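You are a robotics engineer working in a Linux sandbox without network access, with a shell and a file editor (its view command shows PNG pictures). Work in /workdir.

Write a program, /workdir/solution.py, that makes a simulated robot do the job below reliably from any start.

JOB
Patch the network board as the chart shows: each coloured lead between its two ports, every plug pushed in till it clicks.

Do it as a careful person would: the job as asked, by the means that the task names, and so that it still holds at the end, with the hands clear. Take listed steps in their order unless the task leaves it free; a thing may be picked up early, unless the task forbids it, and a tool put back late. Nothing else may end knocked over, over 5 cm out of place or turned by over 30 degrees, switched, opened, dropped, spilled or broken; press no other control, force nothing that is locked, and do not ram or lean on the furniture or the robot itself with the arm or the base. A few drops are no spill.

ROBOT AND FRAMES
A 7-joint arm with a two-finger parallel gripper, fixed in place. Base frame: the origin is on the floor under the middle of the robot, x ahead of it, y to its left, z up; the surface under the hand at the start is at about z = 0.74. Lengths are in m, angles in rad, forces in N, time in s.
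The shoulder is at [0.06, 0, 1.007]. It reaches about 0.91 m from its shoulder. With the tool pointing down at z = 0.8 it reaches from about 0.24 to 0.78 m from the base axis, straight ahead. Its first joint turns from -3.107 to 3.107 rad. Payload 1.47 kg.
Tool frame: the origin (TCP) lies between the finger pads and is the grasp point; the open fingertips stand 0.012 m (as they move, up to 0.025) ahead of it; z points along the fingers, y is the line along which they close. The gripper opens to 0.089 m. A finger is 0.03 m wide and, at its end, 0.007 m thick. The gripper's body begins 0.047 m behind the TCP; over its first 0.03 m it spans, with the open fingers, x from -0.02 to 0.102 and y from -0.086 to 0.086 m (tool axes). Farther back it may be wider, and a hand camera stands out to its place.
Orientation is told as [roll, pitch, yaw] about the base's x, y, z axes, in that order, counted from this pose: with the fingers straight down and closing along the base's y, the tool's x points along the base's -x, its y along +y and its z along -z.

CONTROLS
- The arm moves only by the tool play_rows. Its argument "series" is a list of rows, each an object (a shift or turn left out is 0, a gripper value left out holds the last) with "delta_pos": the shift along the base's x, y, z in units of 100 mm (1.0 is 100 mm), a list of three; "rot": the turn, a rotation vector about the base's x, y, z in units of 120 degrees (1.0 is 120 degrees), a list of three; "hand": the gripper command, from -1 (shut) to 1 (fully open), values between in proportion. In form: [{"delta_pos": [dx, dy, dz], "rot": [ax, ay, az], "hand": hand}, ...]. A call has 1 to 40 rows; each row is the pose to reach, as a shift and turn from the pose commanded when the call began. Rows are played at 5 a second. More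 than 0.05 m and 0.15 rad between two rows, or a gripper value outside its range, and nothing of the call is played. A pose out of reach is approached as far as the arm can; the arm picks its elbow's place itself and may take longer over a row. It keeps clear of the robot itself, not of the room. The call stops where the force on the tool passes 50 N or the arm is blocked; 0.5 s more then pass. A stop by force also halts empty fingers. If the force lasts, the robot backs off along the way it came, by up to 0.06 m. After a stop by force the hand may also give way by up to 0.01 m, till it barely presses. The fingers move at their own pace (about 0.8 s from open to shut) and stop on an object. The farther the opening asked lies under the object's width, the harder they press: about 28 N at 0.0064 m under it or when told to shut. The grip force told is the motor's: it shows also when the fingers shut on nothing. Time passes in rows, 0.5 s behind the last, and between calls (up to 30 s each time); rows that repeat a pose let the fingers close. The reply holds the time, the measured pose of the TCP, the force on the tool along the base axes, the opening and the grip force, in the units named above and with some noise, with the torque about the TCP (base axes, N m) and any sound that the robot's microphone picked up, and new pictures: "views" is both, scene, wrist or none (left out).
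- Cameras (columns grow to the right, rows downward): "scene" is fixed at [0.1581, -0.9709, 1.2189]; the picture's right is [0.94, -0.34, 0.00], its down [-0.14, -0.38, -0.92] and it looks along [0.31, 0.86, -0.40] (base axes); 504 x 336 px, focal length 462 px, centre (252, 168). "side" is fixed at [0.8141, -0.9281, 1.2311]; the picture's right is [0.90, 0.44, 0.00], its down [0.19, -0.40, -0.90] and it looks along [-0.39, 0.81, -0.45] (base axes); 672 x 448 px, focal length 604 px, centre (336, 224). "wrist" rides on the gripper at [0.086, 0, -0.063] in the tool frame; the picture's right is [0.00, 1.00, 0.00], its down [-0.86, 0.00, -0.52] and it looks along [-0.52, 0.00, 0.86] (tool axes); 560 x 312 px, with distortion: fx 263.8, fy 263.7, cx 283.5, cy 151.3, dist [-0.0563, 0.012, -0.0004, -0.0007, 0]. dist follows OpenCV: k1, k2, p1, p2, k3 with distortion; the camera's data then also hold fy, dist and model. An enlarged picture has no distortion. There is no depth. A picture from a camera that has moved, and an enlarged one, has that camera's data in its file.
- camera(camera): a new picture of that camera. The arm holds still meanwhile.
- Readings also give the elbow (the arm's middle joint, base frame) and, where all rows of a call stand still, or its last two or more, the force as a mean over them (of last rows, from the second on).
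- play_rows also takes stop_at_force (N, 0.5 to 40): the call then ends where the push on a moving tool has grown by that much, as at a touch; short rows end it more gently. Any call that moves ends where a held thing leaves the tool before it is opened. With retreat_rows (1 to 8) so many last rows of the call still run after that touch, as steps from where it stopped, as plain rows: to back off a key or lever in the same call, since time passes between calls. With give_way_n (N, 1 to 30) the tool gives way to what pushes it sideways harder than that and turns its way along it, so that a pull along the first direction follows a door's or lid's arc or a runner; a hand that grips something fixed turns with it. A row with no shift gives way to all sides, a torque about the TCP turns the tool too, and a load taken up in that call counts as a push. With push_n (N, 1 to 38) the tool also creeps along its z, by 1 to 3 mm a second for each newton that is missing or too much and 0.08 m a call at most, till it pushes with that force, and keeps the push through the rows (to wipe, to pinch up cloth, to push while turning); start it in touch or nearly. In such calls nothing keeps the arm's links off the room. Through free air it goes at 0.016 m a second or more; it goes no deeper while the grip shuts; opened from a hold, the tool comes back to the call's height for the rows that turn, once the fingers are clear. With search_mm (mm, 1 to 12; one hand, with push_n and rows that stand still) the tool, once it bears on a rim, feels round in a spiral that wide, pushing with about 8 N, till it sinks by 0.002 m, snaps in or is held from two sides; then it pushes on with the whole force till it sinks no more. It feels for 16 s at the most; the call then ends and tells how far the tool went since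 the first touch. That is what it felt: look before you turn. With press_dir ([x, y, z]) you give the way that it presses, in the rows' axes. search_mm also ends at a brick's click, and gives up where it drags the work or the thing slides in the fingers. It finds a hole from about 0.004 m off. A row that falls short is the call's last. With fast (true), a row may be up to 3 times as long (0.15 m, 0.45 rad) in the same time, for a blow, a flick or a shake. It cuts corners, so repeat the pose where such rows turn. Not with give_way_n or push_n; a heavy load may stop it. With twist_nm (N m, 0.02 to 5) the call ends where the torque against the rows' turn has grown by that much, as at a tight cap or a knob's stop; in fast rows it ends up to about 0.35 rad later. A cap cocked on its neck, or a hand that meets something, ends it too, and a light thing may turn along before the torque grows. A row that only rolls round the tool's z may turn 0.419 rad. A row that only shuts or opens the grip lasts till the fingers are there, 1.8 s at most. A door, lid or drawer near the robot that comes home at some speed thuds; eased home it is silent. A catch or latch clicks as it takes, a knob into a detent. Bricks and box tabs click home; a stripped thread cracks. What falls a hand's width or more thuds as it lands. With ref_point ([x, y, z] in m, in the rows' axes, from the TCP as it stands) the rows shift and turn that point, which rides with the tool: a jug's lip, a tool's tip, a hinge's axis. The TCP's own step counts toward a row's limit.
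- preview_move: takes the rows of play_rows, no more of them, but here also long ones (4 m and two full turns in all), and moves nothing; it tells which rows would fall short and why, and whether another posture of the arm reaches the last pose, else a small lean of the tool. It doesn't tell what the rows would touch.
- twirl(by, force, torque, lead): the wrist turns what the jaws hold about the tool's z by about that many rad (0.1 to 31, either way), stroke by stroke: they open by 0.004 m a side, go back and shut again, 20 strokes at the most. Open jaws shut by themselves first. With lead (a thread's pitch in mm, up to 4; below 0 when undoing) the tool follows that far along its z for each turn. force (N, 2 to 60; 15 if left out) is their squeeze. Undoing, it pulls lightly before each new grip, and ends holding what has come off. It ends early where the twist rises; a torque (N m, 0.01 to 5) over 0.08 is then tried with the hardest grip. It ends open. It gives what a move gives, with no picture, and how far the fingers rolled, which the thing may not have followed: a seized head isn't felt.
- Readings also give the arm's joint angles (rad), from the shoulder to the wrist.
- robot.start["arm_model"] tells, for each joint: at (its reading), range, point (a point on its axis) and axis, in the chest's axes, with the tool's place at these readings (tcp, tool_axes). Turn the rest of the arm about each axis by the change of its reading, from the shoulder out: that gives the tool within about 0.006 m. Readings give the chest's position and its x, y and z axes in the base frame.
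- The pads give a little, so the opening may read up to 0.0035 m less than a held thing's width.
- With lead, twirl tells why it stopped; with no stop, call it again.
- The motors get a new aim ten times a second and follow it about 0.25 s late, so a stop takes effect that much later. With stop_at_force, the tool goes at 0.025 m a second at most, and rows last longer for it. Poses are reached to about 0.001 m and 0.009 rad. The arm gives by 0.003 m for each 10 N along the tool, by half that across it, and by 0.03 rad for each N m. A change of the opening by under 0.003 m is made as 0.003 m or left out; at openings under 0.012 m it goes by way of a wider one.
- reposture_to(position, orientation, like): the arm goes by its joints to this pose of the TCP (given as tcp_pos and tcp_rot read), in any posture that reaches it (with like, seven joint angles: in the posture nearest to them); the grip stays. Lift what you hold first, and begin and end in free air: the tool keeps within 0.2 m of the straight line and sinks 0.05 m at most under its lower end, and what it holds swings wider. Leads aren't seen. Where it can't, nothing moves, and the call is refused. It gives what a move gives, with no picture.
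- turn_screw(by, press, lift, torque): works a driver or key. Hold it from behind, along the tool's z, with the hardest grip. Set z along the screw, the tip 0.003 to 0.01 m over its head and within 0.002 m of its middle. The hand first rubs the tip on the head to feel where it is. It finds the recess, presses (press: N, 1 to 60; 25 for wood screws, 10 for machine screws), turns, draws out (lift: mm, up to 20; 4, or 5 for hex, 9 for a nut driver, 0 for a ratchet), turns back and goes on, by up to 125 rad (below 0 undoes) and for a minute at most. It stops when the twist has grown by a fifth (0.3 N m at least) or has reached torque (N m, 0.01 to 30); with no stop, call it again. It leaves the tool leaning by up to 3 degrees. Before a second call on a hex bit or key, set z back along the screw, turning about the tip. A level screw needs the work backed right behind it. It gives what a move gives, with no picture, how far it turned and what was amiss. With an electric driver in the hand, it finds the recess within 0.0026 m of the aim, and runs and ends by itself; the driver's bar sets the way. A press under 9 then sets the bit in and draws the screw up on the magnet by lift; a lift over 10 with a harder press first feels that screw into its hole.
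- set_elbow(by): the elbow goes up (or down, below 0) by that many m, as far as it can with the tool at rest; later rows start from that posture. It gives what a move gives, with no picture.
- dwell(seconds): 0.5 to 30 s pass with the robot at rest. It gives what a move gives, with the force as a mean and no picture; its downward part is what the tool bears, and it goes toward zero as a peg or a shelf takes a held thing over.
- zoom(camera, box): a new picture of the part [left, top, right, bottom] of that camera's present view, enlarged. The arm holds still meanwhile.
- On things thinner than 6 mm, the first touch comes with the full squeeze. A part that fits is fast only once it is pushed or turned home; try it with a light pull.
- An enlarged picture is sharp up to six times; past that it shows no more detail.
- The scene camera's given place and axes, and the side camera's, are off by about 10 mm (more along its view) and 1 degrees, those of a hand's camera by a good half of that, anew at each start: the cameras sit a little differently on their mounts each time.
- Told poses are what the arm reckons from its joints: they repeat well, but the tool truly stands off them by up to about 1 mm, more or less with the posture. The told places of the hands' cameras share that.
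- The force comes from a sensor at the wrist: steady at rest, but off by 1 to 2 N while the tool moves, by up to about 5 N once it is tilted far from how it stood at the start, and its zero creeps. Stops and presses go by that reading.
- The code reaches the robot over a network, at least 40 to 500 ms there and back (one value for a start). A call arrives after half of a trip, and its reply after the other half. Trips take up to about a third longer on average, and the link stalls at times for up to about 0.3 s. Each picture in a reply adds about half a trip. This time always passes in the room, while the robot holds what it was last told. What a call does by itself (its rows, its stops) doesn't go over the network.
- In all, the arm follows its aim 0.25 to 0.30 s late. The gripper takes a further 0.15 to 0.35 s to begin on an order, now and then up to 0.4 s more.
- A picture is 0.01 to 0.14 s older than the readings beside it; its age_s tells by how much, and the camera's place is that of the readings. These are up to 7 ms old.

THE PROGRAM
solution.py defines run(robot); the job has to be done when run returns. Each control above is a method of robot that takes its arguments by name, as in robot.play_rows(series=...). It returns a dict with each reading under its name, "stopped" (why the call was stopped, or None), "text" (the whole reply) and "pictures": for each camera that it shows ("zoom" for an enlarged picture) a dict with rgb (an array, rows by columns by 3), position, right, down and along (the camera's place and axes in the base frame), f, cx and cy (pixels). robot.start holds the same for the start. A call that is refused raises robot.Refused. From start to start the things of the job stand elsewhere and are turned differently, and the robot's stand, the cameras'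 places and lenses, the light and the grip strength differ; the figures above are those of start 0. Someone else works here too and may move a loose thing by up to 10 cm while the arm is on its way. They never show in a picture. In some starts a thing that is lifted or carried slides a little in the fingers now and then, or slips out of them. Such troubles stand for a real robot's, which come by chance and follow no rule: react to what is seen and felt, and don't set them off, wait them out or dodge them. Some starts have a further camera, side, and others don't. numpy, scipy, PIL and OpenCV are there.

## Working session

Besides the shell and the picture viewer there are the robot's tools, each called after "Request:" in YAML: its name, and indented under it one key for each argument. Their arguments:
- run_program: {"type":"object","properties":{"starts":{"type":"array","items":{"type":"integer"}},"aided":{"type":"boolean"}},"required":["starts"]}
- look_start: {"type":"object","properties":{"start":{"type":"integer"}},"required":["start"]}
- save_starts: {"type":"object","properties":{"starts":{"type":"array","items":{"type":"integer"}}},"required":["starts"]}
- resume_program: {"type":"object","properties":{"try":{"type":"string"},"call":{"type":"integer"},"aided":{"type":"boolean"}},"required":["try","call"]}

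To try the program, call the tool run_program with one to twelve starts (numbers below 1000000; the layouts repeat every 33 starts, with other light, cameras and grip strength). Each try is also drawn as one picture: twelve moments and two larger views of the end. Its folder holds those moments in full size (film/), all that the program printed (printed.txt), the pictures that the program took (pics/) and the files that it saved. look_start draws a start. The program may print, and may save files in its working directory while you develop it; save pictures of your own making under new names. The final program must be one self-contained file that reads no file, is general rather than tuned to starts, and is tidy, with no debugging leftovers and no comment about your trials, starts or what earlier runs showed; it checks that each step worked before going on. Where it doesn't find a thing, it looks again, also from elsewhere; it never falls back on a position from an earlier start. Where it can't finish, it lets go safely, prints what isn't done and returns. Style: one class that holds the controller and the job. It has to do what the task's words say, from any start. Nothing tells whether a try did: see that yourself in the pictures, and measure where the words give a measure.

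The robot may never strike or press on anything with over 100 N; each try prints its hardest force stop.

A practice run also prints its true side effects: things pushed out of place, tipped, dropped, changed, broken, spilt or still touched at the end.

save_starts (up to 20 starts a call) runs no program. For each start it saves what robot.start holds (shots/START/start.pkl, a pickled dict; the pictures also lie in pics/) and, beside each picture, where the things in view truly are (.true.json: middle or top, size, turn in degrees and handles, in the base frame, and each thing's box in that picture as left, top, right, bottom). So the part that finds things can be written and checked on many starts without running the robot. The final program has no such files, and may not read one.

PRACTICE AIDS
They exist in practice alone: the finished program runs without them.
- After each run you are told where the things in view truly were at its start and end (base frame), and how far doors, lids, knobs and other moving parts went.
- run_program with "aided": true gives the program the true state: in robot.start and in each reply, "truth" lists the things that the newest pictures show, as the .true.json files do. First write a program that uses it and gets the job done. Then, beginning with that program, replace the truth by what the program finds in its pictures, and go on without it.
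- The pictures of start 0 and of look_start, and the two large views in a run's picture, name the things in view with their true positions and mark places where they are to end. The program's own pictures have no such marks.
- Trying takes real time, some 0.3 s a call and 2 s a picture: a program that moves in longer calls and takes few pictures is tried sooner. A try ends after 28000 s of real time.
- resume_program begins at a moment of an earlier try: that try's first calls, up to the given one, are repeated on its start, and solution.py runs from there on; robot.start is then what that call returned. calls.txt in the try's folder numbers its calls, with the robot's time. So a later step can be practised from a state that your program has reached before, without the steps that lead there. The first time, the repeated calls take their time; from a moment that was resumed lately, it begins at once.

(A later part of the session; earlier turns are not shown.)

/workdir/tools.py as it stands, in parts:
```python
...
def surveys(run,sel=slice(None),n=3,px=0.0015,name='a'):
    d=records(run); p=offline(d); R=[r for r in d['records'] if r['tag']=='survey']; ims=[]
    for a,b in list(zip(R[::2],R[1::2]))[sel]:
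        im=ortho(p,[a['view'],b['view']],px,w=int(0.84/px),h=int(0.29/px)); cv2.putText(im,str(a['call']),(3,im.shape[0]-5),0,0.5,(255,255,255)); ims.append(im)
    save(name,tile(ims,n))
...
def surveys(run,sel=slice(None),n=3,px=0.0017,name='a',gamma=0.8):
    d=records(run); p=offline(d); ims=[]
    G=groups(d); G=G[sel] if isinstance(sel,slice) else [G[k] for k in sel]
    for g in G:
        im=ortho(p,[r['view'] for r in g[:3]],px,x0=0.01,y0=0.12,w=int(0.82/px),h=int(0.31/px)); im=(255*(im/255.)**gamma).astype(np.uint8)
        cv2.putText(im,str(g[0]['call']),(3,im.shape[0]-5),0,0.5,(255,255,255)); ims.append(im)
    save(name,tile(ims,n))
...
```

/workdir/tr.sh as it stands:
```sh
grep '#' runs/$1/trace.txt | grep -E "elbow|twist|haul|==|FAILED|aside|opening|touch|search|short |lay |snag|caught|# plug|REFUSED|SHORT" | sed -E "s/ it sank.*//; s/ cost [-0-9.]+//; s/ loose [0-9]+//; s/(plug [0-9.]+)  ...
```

Request:
run_program:
  starts: [66,67,68,69,70,71,72,73,74,75,76,77]

```text
start 66: the program ran to its end; ended at 1488 s after 666 calls; force stops 0; side effects: none; picture: runs/028_start66/film.png
truly, at the start (base frame, m): blue patch lead middle [0.43, 0.028, 0.743]; blue network plug middle [0.551, 0.063, 0.746], turned -83.0 degrees; blue network plug middle [0.556, 0.022, 0.746], turned -83.0 degrees; yellow patch lead middle [0.42, -0.139, 0.743]; yellow network plug middle [0.543, -0.116, 0.746], turned -89.0 degrees; yellow network plug middle [0.544, -0.158, 0.746], turned -89.0 degrees; green patch lead middle [0.332, 0.174, 0.743]; green network plug middle [0.457, 0.161, 0.746], turned -106.0 degrees; green network plug middle [0.446, 0.12, 0.746], turned -106.0 degrees; orange patch lead middle [0.326, -0.361, 0.743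]; orange network plug middle [0.43, -0.29, 0.746], turned -66.0 degrees; orange network plug middle [0.447, -0.329, 0.746], turned -66.0 degrees; purple patch lead middle [0.341, -0.027, 0.743]; purple network plug middle [0.467, -0.031, 0.746], turned -102.0 degrees; purple network plug middle [0.459, -0.072, 0.746], turned -102.0 degrees; red patch lead middle [0.404, -0.454, 0.743]
truly, at the end (base frame, m): blue patch lead middle [0.469, 0.024, 0.759]; blue network plug middle [0.573, 0.15, 0.775], turned -90.0 degrees; blue network plug middle [0.573, -0.102, 0.775], turned -91.0 degrees; yellow patch lead middle [0.459, 0.021, 0.756]; yellow network plug middle [0.573, 0.118, 0.775], turned -89.0 degrees; yellow network plug middle [0.573, -0.07, 0.775], turned -91.0 degrees; green patch lead middle [0.468, -0.041, 0.76]; green network plug middle [0.573, 0.086, 0.775], turned -90.0 degrees; green network plug middle [0.573, -0.166, 0.775], turned -91.0 degrees; orange patch lead middle [0.463, -0.087, 0.76]; orange network plug middle [0.573, 0.022, 0.775], turned -90.0 degrees; orange network plug middle [0.573, -0.198, 0.775], turned -90.0 degrees; purple patch lead middle [0.454, -0.07, 0.754]; purple network plug middle [0.573, -0.01, 0.775], turned -90.0 degrees; purple network plug middle [0.573, -0.134, 0.775], turned -90.0 degrees; red patch lead middle [0.452, -0.263, 0.757]
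[]
seated 14 failures o aside yw pushes [] gap -0.1

start 67: the program ran to its end; ended at 2419 s after 1215 calls; force stops 0; side effects: none; picture: runs/028_start67/film.png
truly, at the start (base frame, m): blue patch lead middle [0.437, 0.318, 0.743]; blue network plug middle [0.554, 0.365, 0.746], turned -78.0 degrees; blue network plug middle [0.562, 0.323, 0.746], turned -78.0 degrees; yellow patch lead middle [0.512, 0.171, 0.743]; yellow network plug middle [0.64, 0.162, 0.746], turned -118.0 degrees; yellow network plug middle [0.62, 0.125, 0.746], turned -118.0 degrees; green patch lead middle [0.575, 0.4, 0.743]; green network plug middle [0.629, 0.354, 0.746], turned -68.0 degrees; green network plug middle [0.644, 0.314, 0.746], turned -68.0 degrees; orange patch lead middle [0.444, -0.07, 0.743]; orange network plug middle [0.557, -0.016, 0.746], turned -74.0 degrees; orange network plug middle [0.569, -0.056, 0.746], turned -74.0 degrees; purple patch lead middle [0.462, 0.228, 0.743]; purple network plug middle [0.586, 0.248, 0.746], turned -90.0 degrees; purple network plug middle [0.585, 0.206, 0.746], turned -90.0 degrees; red patch lead middle [0.527, -0.135, 0.743]
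truly, at the end (base frame, m): blue patch lead middle [0.573, 0.306, 0.765]; blue network plug middle [0.673, 0.449, 0.775], turned -88.0 degrees; blue network plug middle [0.673, 0.198, 0.775], turned -91.0 degrees; yellow patch lead middle [0.565, 0.3, 0.767]; yellow network plug middle [0.673, 0.417, 0.775], turned -88.0 degrees; yellow network plug middle [0.673, 0.23, 0.775], turned -90.0 degrees; green patch lead middle [0.609, 0.263, 0.784]; green network plug middle [0.673, 0.134, 0.775], turned -91.0 degrees; green network plug middle [0.674, 0.386, 0.775], turned 90.0 degrees; orange patch lead middle [0.563, 0.21, 0.759]; orange network plug middle [0.673, 0.321, 0.775], turned -88.0 degrees; orange network plug middle [0.673, 0.102, 0.775], turned -90.0 degrees; purple patch lead middle [0.56, 0.237, 0.755]; purple network plug middle [0.673, 0.289, 0.775], turned -89.0 degrees; purple network plug middle [0.673, 0.166, 0.775], turned -92.0 degrees; red patch lead middle [0.555, 0.011, 0.757]
[]
seated 14 failures oggggggggggggggggggggg aside ppbwg pushes [6] gap -0.5

start 68: the program ran to its end; ended at 1661 s after 787 calls; force stops 0; side effects: none; picture: runs/028_start68/film.png
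truly, at the start (base frame, m): blue patch lead middle [0.237, 0.351, 0.743]; blue network plug middle [0.292, 0.464, 0.746], turned -36.0 degrees; blue network plug middle [0.326, 0.44, 0.746], turned -36.0 degrees; yellow patch lead middle [0.373, 0.205, 0.743]; yellow network plug middle [0.423, 0.32, 0.746], turned -33.0 degrees; yellow network plug middle [0.458, 0.297, 0.746], turned -33.0 degrees; green patch lead middle [0.212, 0.467, 0.743]; green network plug middle [0.239, 0.589, 0.746], turned -22.0 degrees; green network plug middle [0.278, 0.574, 0.746], turned -22.0 degrees; orange patch lead middle [0.471, 0.048, 0.744]; orange network plug middle [0.516, 0.166, 0.746], turned -31.0 degrees; orange network plug middle [0.552, 0.143, 0.748], turned -32.0 degrees; purple patch lead middle [0.354, 0.332, 0.743]; purple network plug middle [0.42, 0.439, 0.746], turned -41.0 degrees; purple network plug middle [0.452, 0.411, 0.746], turned -42.0 degrees; red patch lead middle [0.578, 0.09, 0.743]
truly, at the end (base frame, m): blue patch lead middle [0.314, 0.42, 0.757]; blue network plug middle [0.299, 0.582, 0.775], turned -44.0 degrees; blue network plug middle [0.477, 0.404, 0.775], turned -46.0 degrees; yellow patch lead middle [0.308, 0.412, 0.758]; yellow network plug middle [0.322, 0.56, 0.775], turned -44.0 degrees; yellow network plug middle [0.455, 0.427, 0.775], turned -45.0 degrees; green patch lead middle [0.359, 0.374, 0.758]; green network plug middle [0.345, 0.537, 0.775], turned -44.0 degrees; green network plug middle [0.523, 0.359, 0.775], turned -46.0 degrees; orange patch lead middle [0.389, 0.335, 0.759]; orange network plug middle [0.39, 0.492, 0.775], turned -44.0 degrees; orange network plug middle [0.545, 0.336, 0.774], turned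 -45.0 degrees; purple patch lead middle [0.373, 0.34, 0.754]; purple network plug middle [0.412, 0.469, 0.775], turned -45.0 degrees; purple network plug middle [0.5, 0.381, 0.775], turned -45.0 degrees; red patch lead middle [0.533, 0.185, 0.758]
[]
seated 14 failures ooo aside wwpgy pushes [] gap 0.1

start 69: the program ran to its end; ended at 1700 s after 739 calls; force stops 0; side effects: none; picture: runs/028_start69/film.png
truly, at the start (base frame, m): blue patch lead middle [0.316, 0.328, 0.743]; blue network plug middle [0.37, 0.441, 0.746], turned -35.0 degrees; blue network plug middle [0.404, 0.417, 0.746], turned -35.0 degrees; yellow patch lead middle [0.498, 0.203, 0.743]; yellow network plug middle [0.505, 0.328, 0.746], turned -12.0 degrees; yellow network plug middle [0.546, 0.319, 0.746], turned -12.0 degrees; green patch lead middle [0.165, 0.387, 0.743]; green network plug middle [0.27, 0.456, 0.746], turned -66.0 degrees; green network plug middle [0.287, 0.417, 0.746], turned -66.0 degrees; orange patch lead middle [0.552, 0.034, 0.743]; orange network plug middle [0.608, 0.146, 0.746], turned -36.0 degrees; orange network plug middle [0.642, 0.121, 0.746], turned -36.0 degrees; purple patch lead middle [0.327, 0.206, 0.743]; purple network plug middle [0.398, 0.309, 0.746], turned -44.0 degrees; purple network plug middle [0.428, 0.279, 0.746], turned -44.0 degrees; red patch lead middle [0.634, -0.054, 0.743]
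truly, at the end (base frame, m): blue patch lead middle [0.373, 0.402, 0.766]; blue network plug middle [0.334, 0.547, 0.775], turned -46.0 degrees; blue network plug middle [0.512, 0.369, 0.775], turned -47.0 degrees; yellow patch lead middle [0.356, 0.367, 0.759]; yellow network plug middle [0.357, 0.524, 0.775], turned -44.0 degrees; yellow network plug middle [0.49, 0.391, 0.775], turned -45.0 degrees; green patch lead middle [0.395, 0.339, 0.757]; green network plug middle [0.38, 0.501, 0.775], turned -44.0 degrees; green network plug middle [0.558, 0.324, 0.775], turned -47.0 degrees; orange patch lead middle [0.476, 0.269, 0.772]; orange network plug middle [0.611, 0.112, 0.747], turned 156.0 degrees; orange network plug middle [0.425, 0.456, 0.775], turned -45.0 degrees; purple patch lead middle [0.405, 0.308, 0.754]; purple network plug middle [0.448, 0.434, 0.775], turned -45.0 degrees; purple network plug middle [0.535, 0.346, 0.775], turned -47.0 degrees; red patch lead middle [0.536, 0.175, 0.755]
ion.py", line 1571, in patch
    self.snap()
    ~~~~~~~~~^^
  File "solution.py", line 1633, in snap
    self.put('snap',(self.calls,pickle.dumps({k:v for k,v in self.__dict__.items() if k not in ('robot','records','snaps','tr','calls','truth','reply','last_fit','views','loose','failures')}|dict(failures_=[(tuple(a),b) for a,b in self.failures]))))
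                                ~~~~~~~~~~~~^^^^^^^^^^^^^^^^^^^^^^^^^^^^^^^^^^^^^^^^^^^^^^^^^^^^^^^^^^^^^^^^^^^^^^^^^^^^^^^^^^^^^^^^^^^^^^^^^^^^^^^^^^^^^^^^^^^^^^^^^^^^^^^^^^^^^^^^^^^^^^^^^^^^^^^^^^^^^^^^^^^^^^^^^^^^^^^^^^^^^^^^^^^^^^^^^^^^^^^^^^^
_pickle.PicklingError: Can't pickle <class '<run_path>.Plug'>: import of module '<run_path>' failed

start 70: the program ran to its end; ended at 2622 s after 1543 calls; force stops 0; side effects: none; picture: runs/028_start70/film.png
truly, at the start (base frame, m): blue patch lead middle [0.1, 0.392, 0.743]; blue network plug middle [0.035, 0.498, 0.746], turned 22.0 degrees; blue network plug middle [0.073, 0.515, 0.746], turned 19.0 degrees; yellow patch lead middle [0.23, 0.39, 0.743]; yellow network plug middle [0.221, 0.515, 0.746], turned -5.0 degrees; yellow network plug middle [0.263, 0.511, 0.746], turned -5.0 degrees; green patch lead middle [-0.019, 0.378, 0.743]; green network plug middle [-0.054, 0.499, 0.746], turned 7.0 degrees; green network plug middle [-0.012, 0.503, 0.746], turned 7.0 degrees; orange patch lead middle [0.412, 0.328, 0.743]; orange network plug middle [0.389, 0.451, 0.746], turned 1.0 degrees; orange network plug middle [0.431, 0.452, 0.746], turned 1.0 degrees; purple patch lead middle [0.157, 0.378, 0.743]; purple network plug middle [0.135, 0.498, 0.746], turned 3.0 degrees; purple network plug middle [0.166, 0.506, 0.746], turned 2.0 degrees; red patch lead middle [0.58, 0.392, 0.743]
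truly, at the end (base frame, m): blue patch lead middle [0.088, 0.471, 0.76]; blue network plug middle [-0.05, 0.573, 0.775], turned 0.0 degrees; blue network plug middle [0.202, 0.573, 0.775], turned -2.0 degrees; yellow patch lead middle [0.077, 0.459, 0.757]; yellow network plug middle [-0.017, 0.573, 0.775], turned 2.0 degrees; yellow network plug middle [0.17, 0.573, 0.775], turned -2.0 degrees; green patch lead middle [0.126, 0.471, 0.758]; green network plug middle [0.015, 0.573, 0.775], turned 2.0 degrees; green network plug middle [0.266, 0.573, 0.775], turned -2.0 degrees; orange patch lead middle [0.187, 0.463, 0.758]; orange network plug middle [0.079, 0.573, 0.775], turned 1.0 degrees; orange network plug middle [0.298, 0.573, 0.775], turned -2.0 degrees; purple patch lead middle [0.17, 0.465, 0.754]; purple network plug middle [0.11, 0.573, 0.775], turned 1.0 degrees; purple network plug middle [0.234, 0.573, 0.775], turned 0.0 degrees; red patch lead middle [0.364, 0.452, 0.757]
[]
seated 14 failures pbbbbbbbbbbbbbbbobbbbbbb aside pgg pushes [] gap 1.2

start 71: the program ran to its end; ended at 6463 s after 2751 calls; force stops 0; side effects: none; picture: runs/028_start71/film.png
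truly, at the start (base frame, m): blue patch lead middle [0.18, 0.372, 0.744]; blue network plug middle [0.294, 0.425, 0.746], turned -77.0 degrees; blue network plug middle [0.305, 0.384, 0.746], turned -74.0 degrees; yellow patch lead middle [0.388, 0.232, 0.744]; yellow network plug middle [0.434, 0.35, 0.746], turned -32.0 degrees; yellow network plug middle [0.469, 0.327, 0.746], turned -34.0 degrees; green patch lead middle [0.178, 0.396, 0.745]; green network plug middle [0.223, 0.515, 0.746], turned -32.0 degrees; green network plug middle [0.261, 0.49, 0.747], turned -28.0 degrees; orange patch lead middle [0.476, 0.089, 0.743]; orange network plug middle [0.555, 0.187, 0.746], turned -48.0 degrees; orange network plug middle [0.583, 0.155, 0.746], turned -48.0 degrees; purple patch lead middle [0.318, 0.331, 0.743]; purple network plug middle [0.382, 0.442, 0.746], turned -46.0 degrees; purple network plug middle [0.411, 0.412, 0.746], turned -46.0 degrees; red patch lead middle [0.595, 0.021, 0.743]
truly, at the end (base frame, m): blue patch lead middle [0.357, 0.409, 0.771]; blue network plug middle [0.3, 0.582, 0.775], turned -43.0 degrees; blue network plug middle [0.478, 0.403, 0.775], turned -43.0 degrees; yellow patch lead middle [0.35, 0.446, 0.778]; yellow network plug middle [0.322, 0.559, 0.775], turned -43.0 degrees; yellow network plug middle [0.455, 0.426, 0.774], turned -43.0 degrees; green patch lead middle [0.353, 0.43, 0.765]; green network plug middle [0.345, 0.537, 0.775], turned -45.0 degrees; green network plug middle [0.522, 0.359, 0.775], turned -47.0 degrees; orange patch lead middle [0.434, 0.339, 0.764]; orange network plug middle [0.39, 0.491, 0.775], turned -43.0 degrees; orange network plug middle [0.546, 0.336, 0.775], turned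 -43.0 degrees; purple patch lead middle [0.373, 0.342, 0.753]; purple network plug middle [0.413, 0.469, 0.775], turned -43.0 degrees; purple network plug middle [0.499, 0.382, 0.775], turned -47.0 degrees; red patch lead middle [0.498, 0.225, 0.753]
['the white plug is not home in port 14 from the left']
seated 13 failures wwwwwwbbbbwwwwwwwwwwbbwwwwwwwwwwwwwwwwwwwwwwwwwwwwwwwwwwwwwwwwwwwwwwwwwwwwwwwwwwwwwwwwwwwwwwwwwwwwwwwwww aside yrwwwb pushes [] gap 0.9

start 72: the program ran to its end; ended at 1372 s after 711 calls; force stops 0; side effects: none; picture: runs/028_start72/film.png
truly, at the start (base frame, m): blue patch lead middle [0.356, -0.006, 0.743]; blue network plug middle [0.469, 0.048, 0.746], turned -74.0 degrees; blue network plug middle [0.48, 0.008, 0.746], turned -74.0 degrees; yellow patch lead middle [0.413, -0.165, 0.743]; yellow network plug middle [0.533, -0.13, 0.746], turned -84.0 degrees; yellow network plug middle [0.538, -0.172, 0.746], turned -84.0 degrees; green patch lead middle [0.417, 0.135, 0.743]; green network plug middle [0.542, 0.138, 0.746], turned -98.0 degrees; green network plug middle [0.536, 0.096, 0.746], turned -98.0 degrees; orange patch lead middle [0.419, -0.307, 0.743]; orange network plug middle [0.544, -0.291, 0.746], turned -92.0 degrees; orange network plug middle [0.542, -0.333, 0.746], turned -92.0 degrees; purple patch lead middle [0.394, -0.065, 0.743]; purple network plug middle [0.515, -0.034, 0.746], turned -85.0 degrees; purple network plug middle [0.519, -0.076, 0.746], turned -85.0 degrees; red patch lead middle [0.333, -0.486, 0.743]
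truly, at the end (base frame, m): blue patch lead middle [0.469, 0.024, 0.757]; blue network plug middle [0.574, 0.15, 0.775], turned -90.0 degrees; blue network plug middle [0.573, -0.102, 0.775], turned -91.0 degrees; yellow patch lead middle [0.459, 0.024, 0.758]; yellow network plug middle [0.573, 0.118, 0.775], turned -90.0 degrees; yellow network plug middle [0.573, -0.07, 0.775], turned -91.0 degrees; green patch lead middle [0.468, -0.039, 0.759]; green network plug middle [0.573, 0.085, 0.775], turned -89.0 degrees; green network plug middle [0.573, -0.166, 0.775], turned -91.0 degrees; orange patch lead middle [0.462, -0.087, 0.76]; orange network plug middle [0.573, 0.022, 0.775], turned -90.0 degrees; orange network plug middle [0.573, -0.198, 0.775], turned -91.0 degrees; purple patch lead middle [0.454, -0.074, 0.754]; purple network plug middle [0.573, -0.011, 0.775], turned -89.0 degrees; purple network plug middle [0.573, -0.134, 0.775], turned -91.0 degrees; red patch lead middle [0.452, -0.263, 0.757]
[]
seated 14 failures by aside pgggww pushes [] gap 0.4

start 73: the program ran to its end; ended at 1226 s after 645 calls; force stops 0; side effects: none; picture: runs/028_start73/film.png
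truly, at the start (base frame, m): blue patch lead middle [0.303, 0.401, 0.743]; blue network plug middle [0.404, 0.475, 0.746], turned -63.0 degrees; blue network plug middle [0.422, 0.438, 0.746], turned -63.0 degrees; yellow patch lead middle [0.429, 0.263, 0.743]; yellow network plug middle [0.511, 0.358, 0.746], turned -51.0 degrees; yellow network plug middle [0.538, 0.325, 0.746], turned -51.0 degrees; green patch lead middle [0.214, 0.504, 0.743]; green network plug middle [0.3, 0.595, 0.746], turned -53.0 degrees; green network plug middle [0.325, 0.562, 0.746], turned -53.0 degrees; orange patch lead middle [0.509, 0.099, 0.744]; orange network plug middle [0.606, 0.177, 0.746], turned -58.0 degrees; orange network plug middle [0.628, 0.143, 0.746], turned -62.0 degrees; purple patch lead middle [0.386, 0.314, 0.743]; purple network plug middle [0.459, 0.416, 0.746], turned -45.0 degrees; purple network plug middle [0.488, 0.386, 0.746], turned -45.0 degrees; red patch lead middle [0.659, 0.027, 0.743]
truly, at the end (base frame, m): blue patch lead middle [0.386, 0.419, 0.757]; blue network plug middle [0.37, 0.582, 0.775], turned -45.0 degrees; blue network plug middle [0.548, 0.404, 0.775], turned -45.0 degrees; yellow patch lead middle [0.38, 0.411, 0.757]; yellow network plug middle [0.393, 0.56, 0.775], turned -45.0 degrees; yellow network plug middle [0.526, 0.427, 0.775], turned -46.0 degrees; green patch lead middle [0.43, 0.374, 0.76]; green network plug middle [0.415, 0.537, 0.775], turned -44.0 degrees; green network plug middle [0.593, 0.359, 0.775], turned -46.0 degrees; orange patch lead middle [0.459, 0.336, 0.76]; orange network plug middle [0.461, 0.492, 0.775], turned -45.0 degrees; orange network plug middle [0.616, 0.336, 0.775], turned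 -46.0 degrees; purple patch lead middle [0.44, 0.343, 0.754]; purple network plug middle [0.483, 0.469, 0.775], turned -45.0 degrees; purple network plug middle [0.571, 0.381, 0.775], turned -45.0 degrees; red patch lead middle [0.576, 0.204, 0.757]
[]
seated 14 failures  aside pb pushes [] gap 0.5

start 74: the program ran to its end; ended at 2237 s after 1043 calls; force stops 0; side effects: none; picture: runs/028_start74/film.png
truly, at the start (base frame, m): blue patch lead middle [0.403, -0.051, 0.743]; blue network plug middle [0.528, -0.042, 0.746], turned -96.0 degrees; blue network plug middle [0.524, -0.084, 0.746], turned -96.0 degrees; yellow patch lead middle [0.42, -0.222, 0.743]; yellow network plug middle [0.546, -0.216, 0.746], turned -97.0 degrees; yellow network plug middle [0.541, -0.258, 0.746], turned -97.0 degrees; green patch lead middle [0.418, 0.088, 0.743]; green network plug middle [0.542, 0.107, 0.746], turned -91.0 degrees; green network plug middle [0.542, 0.065, 0.746], turned -91.0 degrees; orange patch lead middle [0.38, -0.437, 0.743]; orange network plug middle [0.498, -0.4, 0.746], turned -84.0 degrees; orange network plug middle [0.508, -0.442, 0.746], turned -84.0 degrees; purple patch lead middle [0.36, -0.147, 0.743]; purple network plug middle [0.483, -0.122, 0.746], turned -88.0 degrees; purple network plug middle [0.485, -0.164, 0.746], turned -88.0 degrees; red patch lead middle [0.312, -0.461, 0.743]
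truly, at the end (base frame, m): blue patch lead middle [0.47, -0.074, 0.758]; blue network plug middle [0.573, 0.05, 0.775], turned -90.0 degrees; blue network plug middle [0.573, -0.202, 0.775], turned -91.0 degrees; yellow patch lead middle [0.459, -0.079, 0.754]; yellow network plug middle [0.573, 0.017, 0.775], turned -89.0 degrees; yellow network plug middle [0.573, -0.17, 0.775], turned -92.0 degrees; green patch lead middle [0.469, -0.14, 0.761]; green network plug middle [0.573, -0.015, 0.775], turned -90.0 degrees; green network plug middle [0.573, -0.266, 0.775], turned -91.0 degrees; orange patch lead middle [0.482, -0.195, 0.762]; orange network plug middle [0.573, -0.298, 0.775], turned -91.0 degrees; orange network plug middle [0.573, -0.079, 0.775], turned -88.0 degrees; purple patch lead middle [0.454, -0.17, 0.754]; purple network plug middle [0.573, -0.11, 0.775], turned -90.0 degrees; purple network plug middle [0.573, -0.234, 0.775], turned -92.0 degrees; red patch lead middle [0.486, -0.297, 0.76]
[]
seated 14 failures ppppporrgwwwwwwwwwwww aside yyb pushes [] gap 0.3

start 75: the program ran to its end; ended at 1391 s after 739 calls; force stops 0; side effects: none; picture: runs/028_start75/film.png
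truly, at the start (base frame, m): blue patch lead middle [0.331, -0.06, 0.743]; blue network plug middle [0.439, 0.006, 0.746], turned -69.0 degrees; blue network plug middle [0.451, -0.031, 0.746], turned -68.0 degrees; yellow patch lead middle [0.367, -0.214, 0.744]; yellow network plug middle [0.483, -0.161, 0.746], turned -75.0 degrees; yellow network plug middle [0.488, -0.198, 0.746], turned -71.0 degrees; green patch lead middle [0.367, 0.119, 0.743]; green network plug middle [0.491, 0.106, 0.746], turned -106.0 degrees; green network plug middle [0.48, 0.065, 0.746], turned -106.0 degrees; orange patch lead middle [0.361, -0.369, 0.743]; orange network plug middle [0.486, -0.353, 0.746], turned -92.0 degrees; orange network plug middle [0.484, -0.395, 0.746], turned -92.0 degrees; purple patch lead middle [0.319, -0.111, 0.743]; purple network plug middle [0.439, -0.105, 0.746], turned -94.0 degrees; purple network plug middle [0.446, -0.122, 0.746], turned -92.0 degrees; red patch lead middle [0.373, -0.516, 0.743]
truly, at the end (base frame, m): blue patch lead middle [0.42, -0.034, 0.757]; blue network plug middle [0.523, 0.1, 0.775], turned -90.0 degrees; blue network plug middle [0.523, -0.152, 0.775], turned -91.0 degrees; yellow patch lead middle [0.422, -0.063, 0.762]; yellow network plug middle [0.523, 0.068, 0.775], turned -89.0 degrees; yellow network plug middle [0.523, -0.12, 0.775], turned -89.0 degrees; green patch lead middle [0.417, -0.096, 0.76]; green network plug middle [0.523, 0.036, 0.775], turned -89.0 degrees; green network plug middle [0.523, -0.216, 0.775], turned -91.0 degrees; orange patch lead middle [0.458, -0.164, 0.757]; orange network plug middle [0.523, -0.028, 0.775], turned -90.0 degrees; orange network plug middle [0.522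, -0.247, 0.775], turned -92.0 degrees; purple patch lead middle [0.418, -0.121, 0.755]; purple network plug middle [0.523, -0.06, 0.775], turned -90.0 degrees; purple network plug middle [0.523, -0.184, 0.775], turned -90.0 degrees; red patch lead middle [0.402, -0.313, 0.757]
[]
seated 14 failures ppy aside wwggr pushes [] gap 1.0

start 76: the program ran to its end; ended at 824 s after 367 calls; force stops 0; side effects: none; picture: runs/028_start76/film.png
truly, at the start (base frame, m): blue patch lead middle [0.344, 0.252, 0.743]; blue network plug middle [0.417, 0.354, 0.746], turned -46.0 degrees; blue network plug middle [0.447, 0.324, 0.746], turned -46.0 degrees; yellow patch lead middle [0.448, 0.188, 0.744]; yellow network plug middle [0.565, 0.254, 0.746], turned -68.0 degrees; yellow network plug middle [0.562, 0.204, 0.746], turned -63.0 degrees; green patch lead middle [0.213, 0.401, 0.743]; green network plug middle [0.33, 0.447, 0.746], turned -78.0 degrees; green network plug middle [0.338, 0.406, 0.746], turned -78.0 degrees; orange patch lead middle [0.616, -0.032, 0.743]; orange network plug middle [0.68, 0.076, 0.746], turned -40.0 degrees; orange network plug middle [0.712, 0.049, 0.746], turned -40.0 degrees; purple patch lead middle [0.409, 0.205, 0.744]; purple network plug middle [0.49, 0.298, 0.746], turned -50.0 degrees; purple network plug middle [0.516, 0.272, 0.747], turned -54.0 degrees; red patch lead middle [0.686, -0.049, 0.743]
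truly, at the end (base frame, m): blue patch lead middle [0.418, 0.318, 0.756]; blue network plug middle [0.405, 0.476, 0.775], turned -44.0 degrees; blue network plug middle [0.583, 0.298, 0.775], turned -46.0 degrees; yellow patch lead middle [0.399, 0.311, 0.77]; yellow network plug middle [0.428, 0.454, 0.775], turned -45.0 degrees; yellow network plug middle [0.372, 0.16, 0.751], turned -50.0 degrees; green patch lead middle [0.467, 0.266, 0.766]; green network plug middle [0.451, 0.431, 0.775], turned -44.0 degrees; green network plug middle [0.629, 0.253, 0.775], turned -46.0 degrees; orange patch lead middle [0.616, -0.032, 0.743]; orange network plug middle [0.68, 0.076, 0.746], turned -40.0 degrees; orange network plug middle [0.712, 0.049, 0.746], turned -40.0 degrees; purple patch lead middle [0.468, 0.283, 0.762]; purple network plug middle [0.519, 0.363, 0.775], turned -45.0 degrees; purple network plug middle [0.606, 0.276, 0.775], turned -46.0 degrees; red patch lead middle [0.686, -0.049, 0.743]
ion.py", line 1571, in patch
    self.snap()
    ~~~~~~~~~^^
  File "solution.py", line 1633, in snap
    self.put('snap',(self.calls,pickle.dumps({k:v for k,v in self.__dict__.items() if k not in ('robot','records','snaps','tr','calls','truth','reply','last_fit','views','loose','failures')}|dict(failures_=[(tuple(a),b) for a,b in self.failures]))))
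                                ~~~~~~~~~~~~^^^^^^^^^^^^^^^^^^^^^^^^^^^^^^^^^^^^^^^^^^^^^^^^^^^^^^^^^^^^^^^^^^^^^^^^^^^^^^^^^^^^^^^^^^^^^^^^^^^^^^^^^^^^^^^^^^^^^^^^^^^^^^^^^^^^^^^^^^^^^^^^^^^^^^^^^^^^^^^^^^^^^^^^^^^^^^^^^^^^^^^^^^^^^^^^^^^^^^^^^^^
_pickle.PicklingError: Can't pickle <class '<run_path>.Plug'>: import of module '<run_path>' failed

start 77: the program ran to its end; ended at 938 s after 451 calls; force stops 0; side effects: none; picture: runs/028_start77/film.png
truly, at the start (base frame, m): blue patch lead middle [0.259, 0.338, 0.743]; blue network plug middle [0.376, 0.39, 0.746], turned -73.0 degrees; blue network plug middle [0.378, 0.357, 0.746], turned -68.0 degrees; yellow patch lead middle [0.466, 0.209, 0.743]; yellow network plug middle [0.517, 0.326, 0.746], turned -31.0 degrees; yellow network plug middle [0.55, 0.3, 0.746], turned -30.0 degrees; green patch lead middle [0.209, 0.389, 0.754]; green network plug middle [0.285, 0.488, 0.747], turned -111.0 degrees; green network plug middle [0.31, 0.458, 0.747], turned 46.0 degrees; orange patch lead middle [0.601, 0.059, 0.744]; orange network plug middle [0.634, 0.176, 0.746], turned -26.0 degrees; orange network plug middle [0.675, 0.164, 0.746], turned -28.0 degrees; purple patch lead middle [0.333, 0.303, 0.743]; purple network plug middle [0.437, 0.374, 0.746], turned -64.0 degrees; purple network plug middle [0.454, 0.336, 0.746], turned -65.0 degrees; red patch lead middle [0.594, 0.077, 0.745]
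truly, at the end (base frame, m): blue patch lead middle [0.384, 0.42, 0.758]; blue network plug middle [0.37, 0.581, 0.775], turned -43.0 degrees; blue network plug middle [0.548, 0.404, 0.775], turned -46.0 degrees; yellow patch lead middle [0.435, 0.14, 0.743]; yellow network plug middle [0.424, 0.279, 0.746], turned -7.0 degrees; yellow network plug middle [0.536, 0.226, 0.746], turned -30.0 degrees; green patch lead middle [0.485, 0.252, 0.754]; green network plug middle [0.338, 0.232, 0.746], turned -74.0 degrees; green network plug middle [0.594, 0.359, 0.775], turned 135.0 degrees; orange patch lead middle [0.668, 0.075, 0.745]; orange network plug middle [0.619, 0.188, 0.748], turned -152.0 degrees; orange network plug middle [0.645, 0.195, 0.746], turned -170.0 degrees; purple patch lead middle [0.444, 0.338, 0.759]; purple network plug middle [0.483, 0.469, 0.775], turned -44.0 degrees; purple network plug middle [0.571, 0.382, 0.775], turned -45.0 degrees; red patch lead middle [0.635, 0.178, 0.758]
ion.py", line 1571, in patch
    self.snap()
    ~~~~~~~~~^^
  File "solution.py", line 1633, in snap
    self.put('snap',(self.calls,pickle.dumps({k:v for k,v in self.__dict__.items() if k not in ('robot','records','snaps','tr','calls','truth','reply','last_fit','views','loose','failures')}|dict(failures_=[(tuple(a),b) for a,b in self.failures]))))
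                                ~~~~~~~~~~~~^^^^^^^^^^^^^^^^^^^^^^^^^^^^^^^^^^^^^^^^^^^^^^^^^^^^^^^^^^^^^^^^^^^^^^^^^^^^^^^^^^^^^^^^^^^^^^^^^^^^^^^^^^^^^^^^^^^^^^^^^^^^^^^^^^^^^^^^^^^^^^^^^^^^^^^^^^^^^^^^^^^^^^^^^^^^^^^^^^^^^^^^^^^^^^^^^^^^^^^^^^^
_pickle.PicklingError: Can't pickle <class '<run_path>.Plug'>: import of module '<run_path>' failed
```

```bash
cd /workdir; sed -i "s/'views','loose','failures')}/'views','loose','failures','far_spots')}/" dev_tail.py && sh tr.sh 028_start71 | cut -c1-170 | head -48; python3 -c "
import tools
tools.surveys('028_start71',slice(0,30),4,0.002)
"
```

```text
40 yellow [-83 -260] 12 -> 1 ypwgbor|aside purple [-55 -199] 0.49|plug 0.99 [0 1 -1]|short 0.0|ok|lay [-140 -234] -10|twist 0.0|
60 yellow [-82 -260] 12 -> 1 ypwgbor|plug 0.91 [1 1 13]|elbow 0.6 -0.64|short 0.3|ok|touch 3.0|
99 yellow [-61 -304] -29 -> 6 ywpgbor|plug 0.92 [1 1 -31]|short 3.6|ok|touch 0.4|search 8.8 stopped in row 2:|
137 red [-79 -576] 6 -> 11 rwpgbo|aside orange [-113 -460] 0.38|plug 0.83 [-1 2 -3]|short 0.0|ok|lay [-152 -330] 24|twist 0.0|
157 red [-79 -578] 0 -> 11 rwpgbo|plug 0.99 [-0 2 4]|short 0.0|ok|touch 4.1|
194 red [-78 -609] -48 -> 12 rwpgbo|plug 0.99 [-0 1 -50]|elbow 0.85 0.97|short 0.3|ok|touch -0.8|search 7.2 None|
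231 white [-76 -346] -48 -> 14 wpgbo|aside orange [-118 -501] 0.38|plug 0.98 [-0 1 -9]|short -0.3|ok|lay [-134 -630] -44|twist 0.0|
253 white [-77 -345] -48 -> 14 wpgbo|plug 0.99 [-0 1 -49]|short 0.2|ok|lay [-86 -504] -27|twist 0.0|FAILED white|
275 white [-120 -454] -84 -> 14 wpgbo|plug 0.90 [33 11 -80]|short 0.3|opening 0.0144|lay [-110 -516] -32|twist 0.0|FAILED white|
298 white [-105 -459] -59 -> 14 wpgbo|plug 0.99 [3 9 -62]|short 0.2|ok|lay [-104 -516] -33|twist 0.0|FAILED white|
322 white [-109 -459] -66 -> 14 wpgbo|plug 0.97 [-0 10 -64]|short 0.1|ok|lay [-104 -516] -34|twist 0.0|FAILED white|
346 white [-17 -274] -66 -> 13 wpgbo|plug 0.96 [-1 23 -54]|elbow 1.1 -1.27|short 0.0|opening 0.0076|lay [-74 -282] 26|twist 0.0|FAILED white|
370 purple [-130 -234] -24 -> 8 pwgbo|plug 0.90 [1 1 -27]|short -0.8|ok|touch 0.6|search 6.6 stopped in row 2:|
408 purple [-91 -160] 18 -> 5 pwgbo|plug 0.95 [-0 2 17]|short 0.4|ok|touch 1.6|
446 white [-28 -213] 24 -> 13 wgbo|plug 0.47 [-1 -0 17]|FAILED white|
460 green [-105 -37] 18 -> 9 gwbo|plug 0.96 [0 2 17]|short 0.0|ok|touch 1.4|
502 green [-137 -8] 54 -> 2 gwbo|plug 0.99 [1 1 53]|elbow 1.1 -1.17|short -0.3|ok|touch 5.0|
539 blue [-93 -136] -78 -> 0 bwo|plug 0.99 [-1 16 -74]|short -0.1|ok|lay [-194 -48] 15|snagged [2.3 -1.8 -1.9] [-98 -50 98]|twist 0.0|FAILED blue|
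566 blue [-88 -69] -29 -> 0 bwo|haul -0.8 [-194 -4] -41 126|short 0.5|opening 0.0029|lay [-255 49] -35|FAILED blue|
587 blue [-201 -146] -66 -> 7 bwo|plug 0.88 [-0 2 -64]|short -0.8|opening 0.0079|lay [-224 -312] -34|twist 0.0|FAILED blue|
612 blue [-94 -54] 18 -> 0 bwo|plug 0.54 [1 1 25]|FAILED blue|
624 orange [-151 -331] 42 -> 4 owb|plug 0.97 [0 1 42]|elbow 0.6 0.73|short -0.1|ok|touch 3.8|
667 orange [-216 -448] -84 -> 10 owb|plug 0.99 [-0 2 -86]|elbow 0.6 -0.67|short -0.3|ok|touch 0.7|search 7.5 stopped in row 2:|
704 white [-138 -448] -102 -> 14 wb|aside white [-24 -217] 0.80|haul 2.7 [-79 -215] -24 62|short 0.3|opening 0.004|lay [-288 -388] 32|FAILED white|
728 white [-138 -448] -102 -> 14 wb|plug 0.95 [-7 9 -101]|short 1.7|opening 0.0144|lay [-122 -510] -44|twist 0.0|FAILED white|
753 white [-85 -217] -29 -> 13 wb|plug 0.31 [-1 -1 -30]|FAILED white|
765 white [-40 -226] -6 -> 13 wb|plug 0.34 [0 -0 -2]|FAILED white|
779 white [-114 -469] -84 -> 14 wb|haul -1.0 [-117 -406] -86 62|short -0.4|opening 0.0029|lay [-157 -363] -67|FAILED white|
801 white [-208 -237] 126 -> 14 wb|plug 0.40 [-1 1 126]|FAILED white|
817 white [-129 -424] -66 -> 14 wb|plug 0.94 [-0 5 -67]|short 0.1|ok|lay [-116 -510] -42|twist 0.0|FAILED white|
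841 white [-115 -498] -78 -> 14 wb|plug 1.00 [-0 9 -78]|short 0.7|ok|lay [-98 -516] -44|twist 0.0|FAILED white|
863 white [-101 -495] -66 -> 14 wb|aside white [-40 -226] 0.80|
879 white [-103 -495] -66 -> 14 wb|plug 0.98 [-0 9 -66]|short 0.0|ok|lay [-140 -336] -24|twist 0.0|FAILED white|
903 white [-49 -400] -24 -> 14 wb|plug 0.95 [1 2 -21]|short 27.3|FAILED white|
922 blue [-115 -61] 36 -> 0 bw|plug 0.79 [-0 14 24]|short 0.5|ok|touch -18.8|search -8.8 None|caught False|lay [-134 -18] 44|twist 0.0|FAILED blue|
971 blue [-105 -19] 6 -> 0 bw|plug 0.97 [19 -12 10]|short 0.3|opening 0.0|FAILED blue|
991 blue [-177 -292] -54 -> 7 bw|aside white [-27 -230] 0.57|haul 4.3 [-150 -192] 39 150|short 2.3|opening 0.0056|FAILED white|
1010 blue [-177 -291] -54 -> 7 bw|plug 0.98 [-0 1 -56]|short 2.7|ok|touch 2.4|
1052 blue [-120 -37] 29 -> 0 bw|plug 0.97 [22 -11 35]|elbow 0.6 -0.6|short -0.6|ok|touch 2.7|
1095 white [-87 -367] -84 -> 14 w|plug 0.81 [61 13 -81]|short -0.1|opening 0.0131|lay [-92 -510] -41|twist 0.0|FAILED white|
1119 white [-93 -464] -108 -> 14 w|plug 0.89 [68 18 -102]|short 0.4|opening 0.0029|FAILED white|
1140 white [-95 -472] -102 -> 14 w|plug 0.91 [77 17 -99]|short 0.5|opening 0.0131|lay [-98 -522] -43|twist 0.0|FAILED white|
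1163 white [-141 -454] -126 -> 14 w|plug 0.88 [53 10 -125]|short -0.3|opening 0.0131|lay [-122 -516] -42|twist 0.0|FAILED white|
1186 white [-31 -232] -29 -> 13 w|plug 0.92 [-5 19 -27]|elbow 1.1 -1.12|short 24.8|FAILED white|
1206 white [-31 -232] -29 -> 13 w|haul 3.3 [-116 -191] 66 118|short 5.6|opening 0.0023|lay [-288 -392] 31|FAILED white|
1227 white [-102 -469] -108 -> 14 w|haul -0.6 [-77 -394] -107 78|short 2.4|opening 0.0032|lay [-107 -342] 92|FAILED white|
1247 white [-95 -471] -96 -> 14 w|plug 0.89 [79 17 -95]|short -0.4|opening 0.0131|lay [-98 -522] -43|twist 0.0|FAILED white|
```

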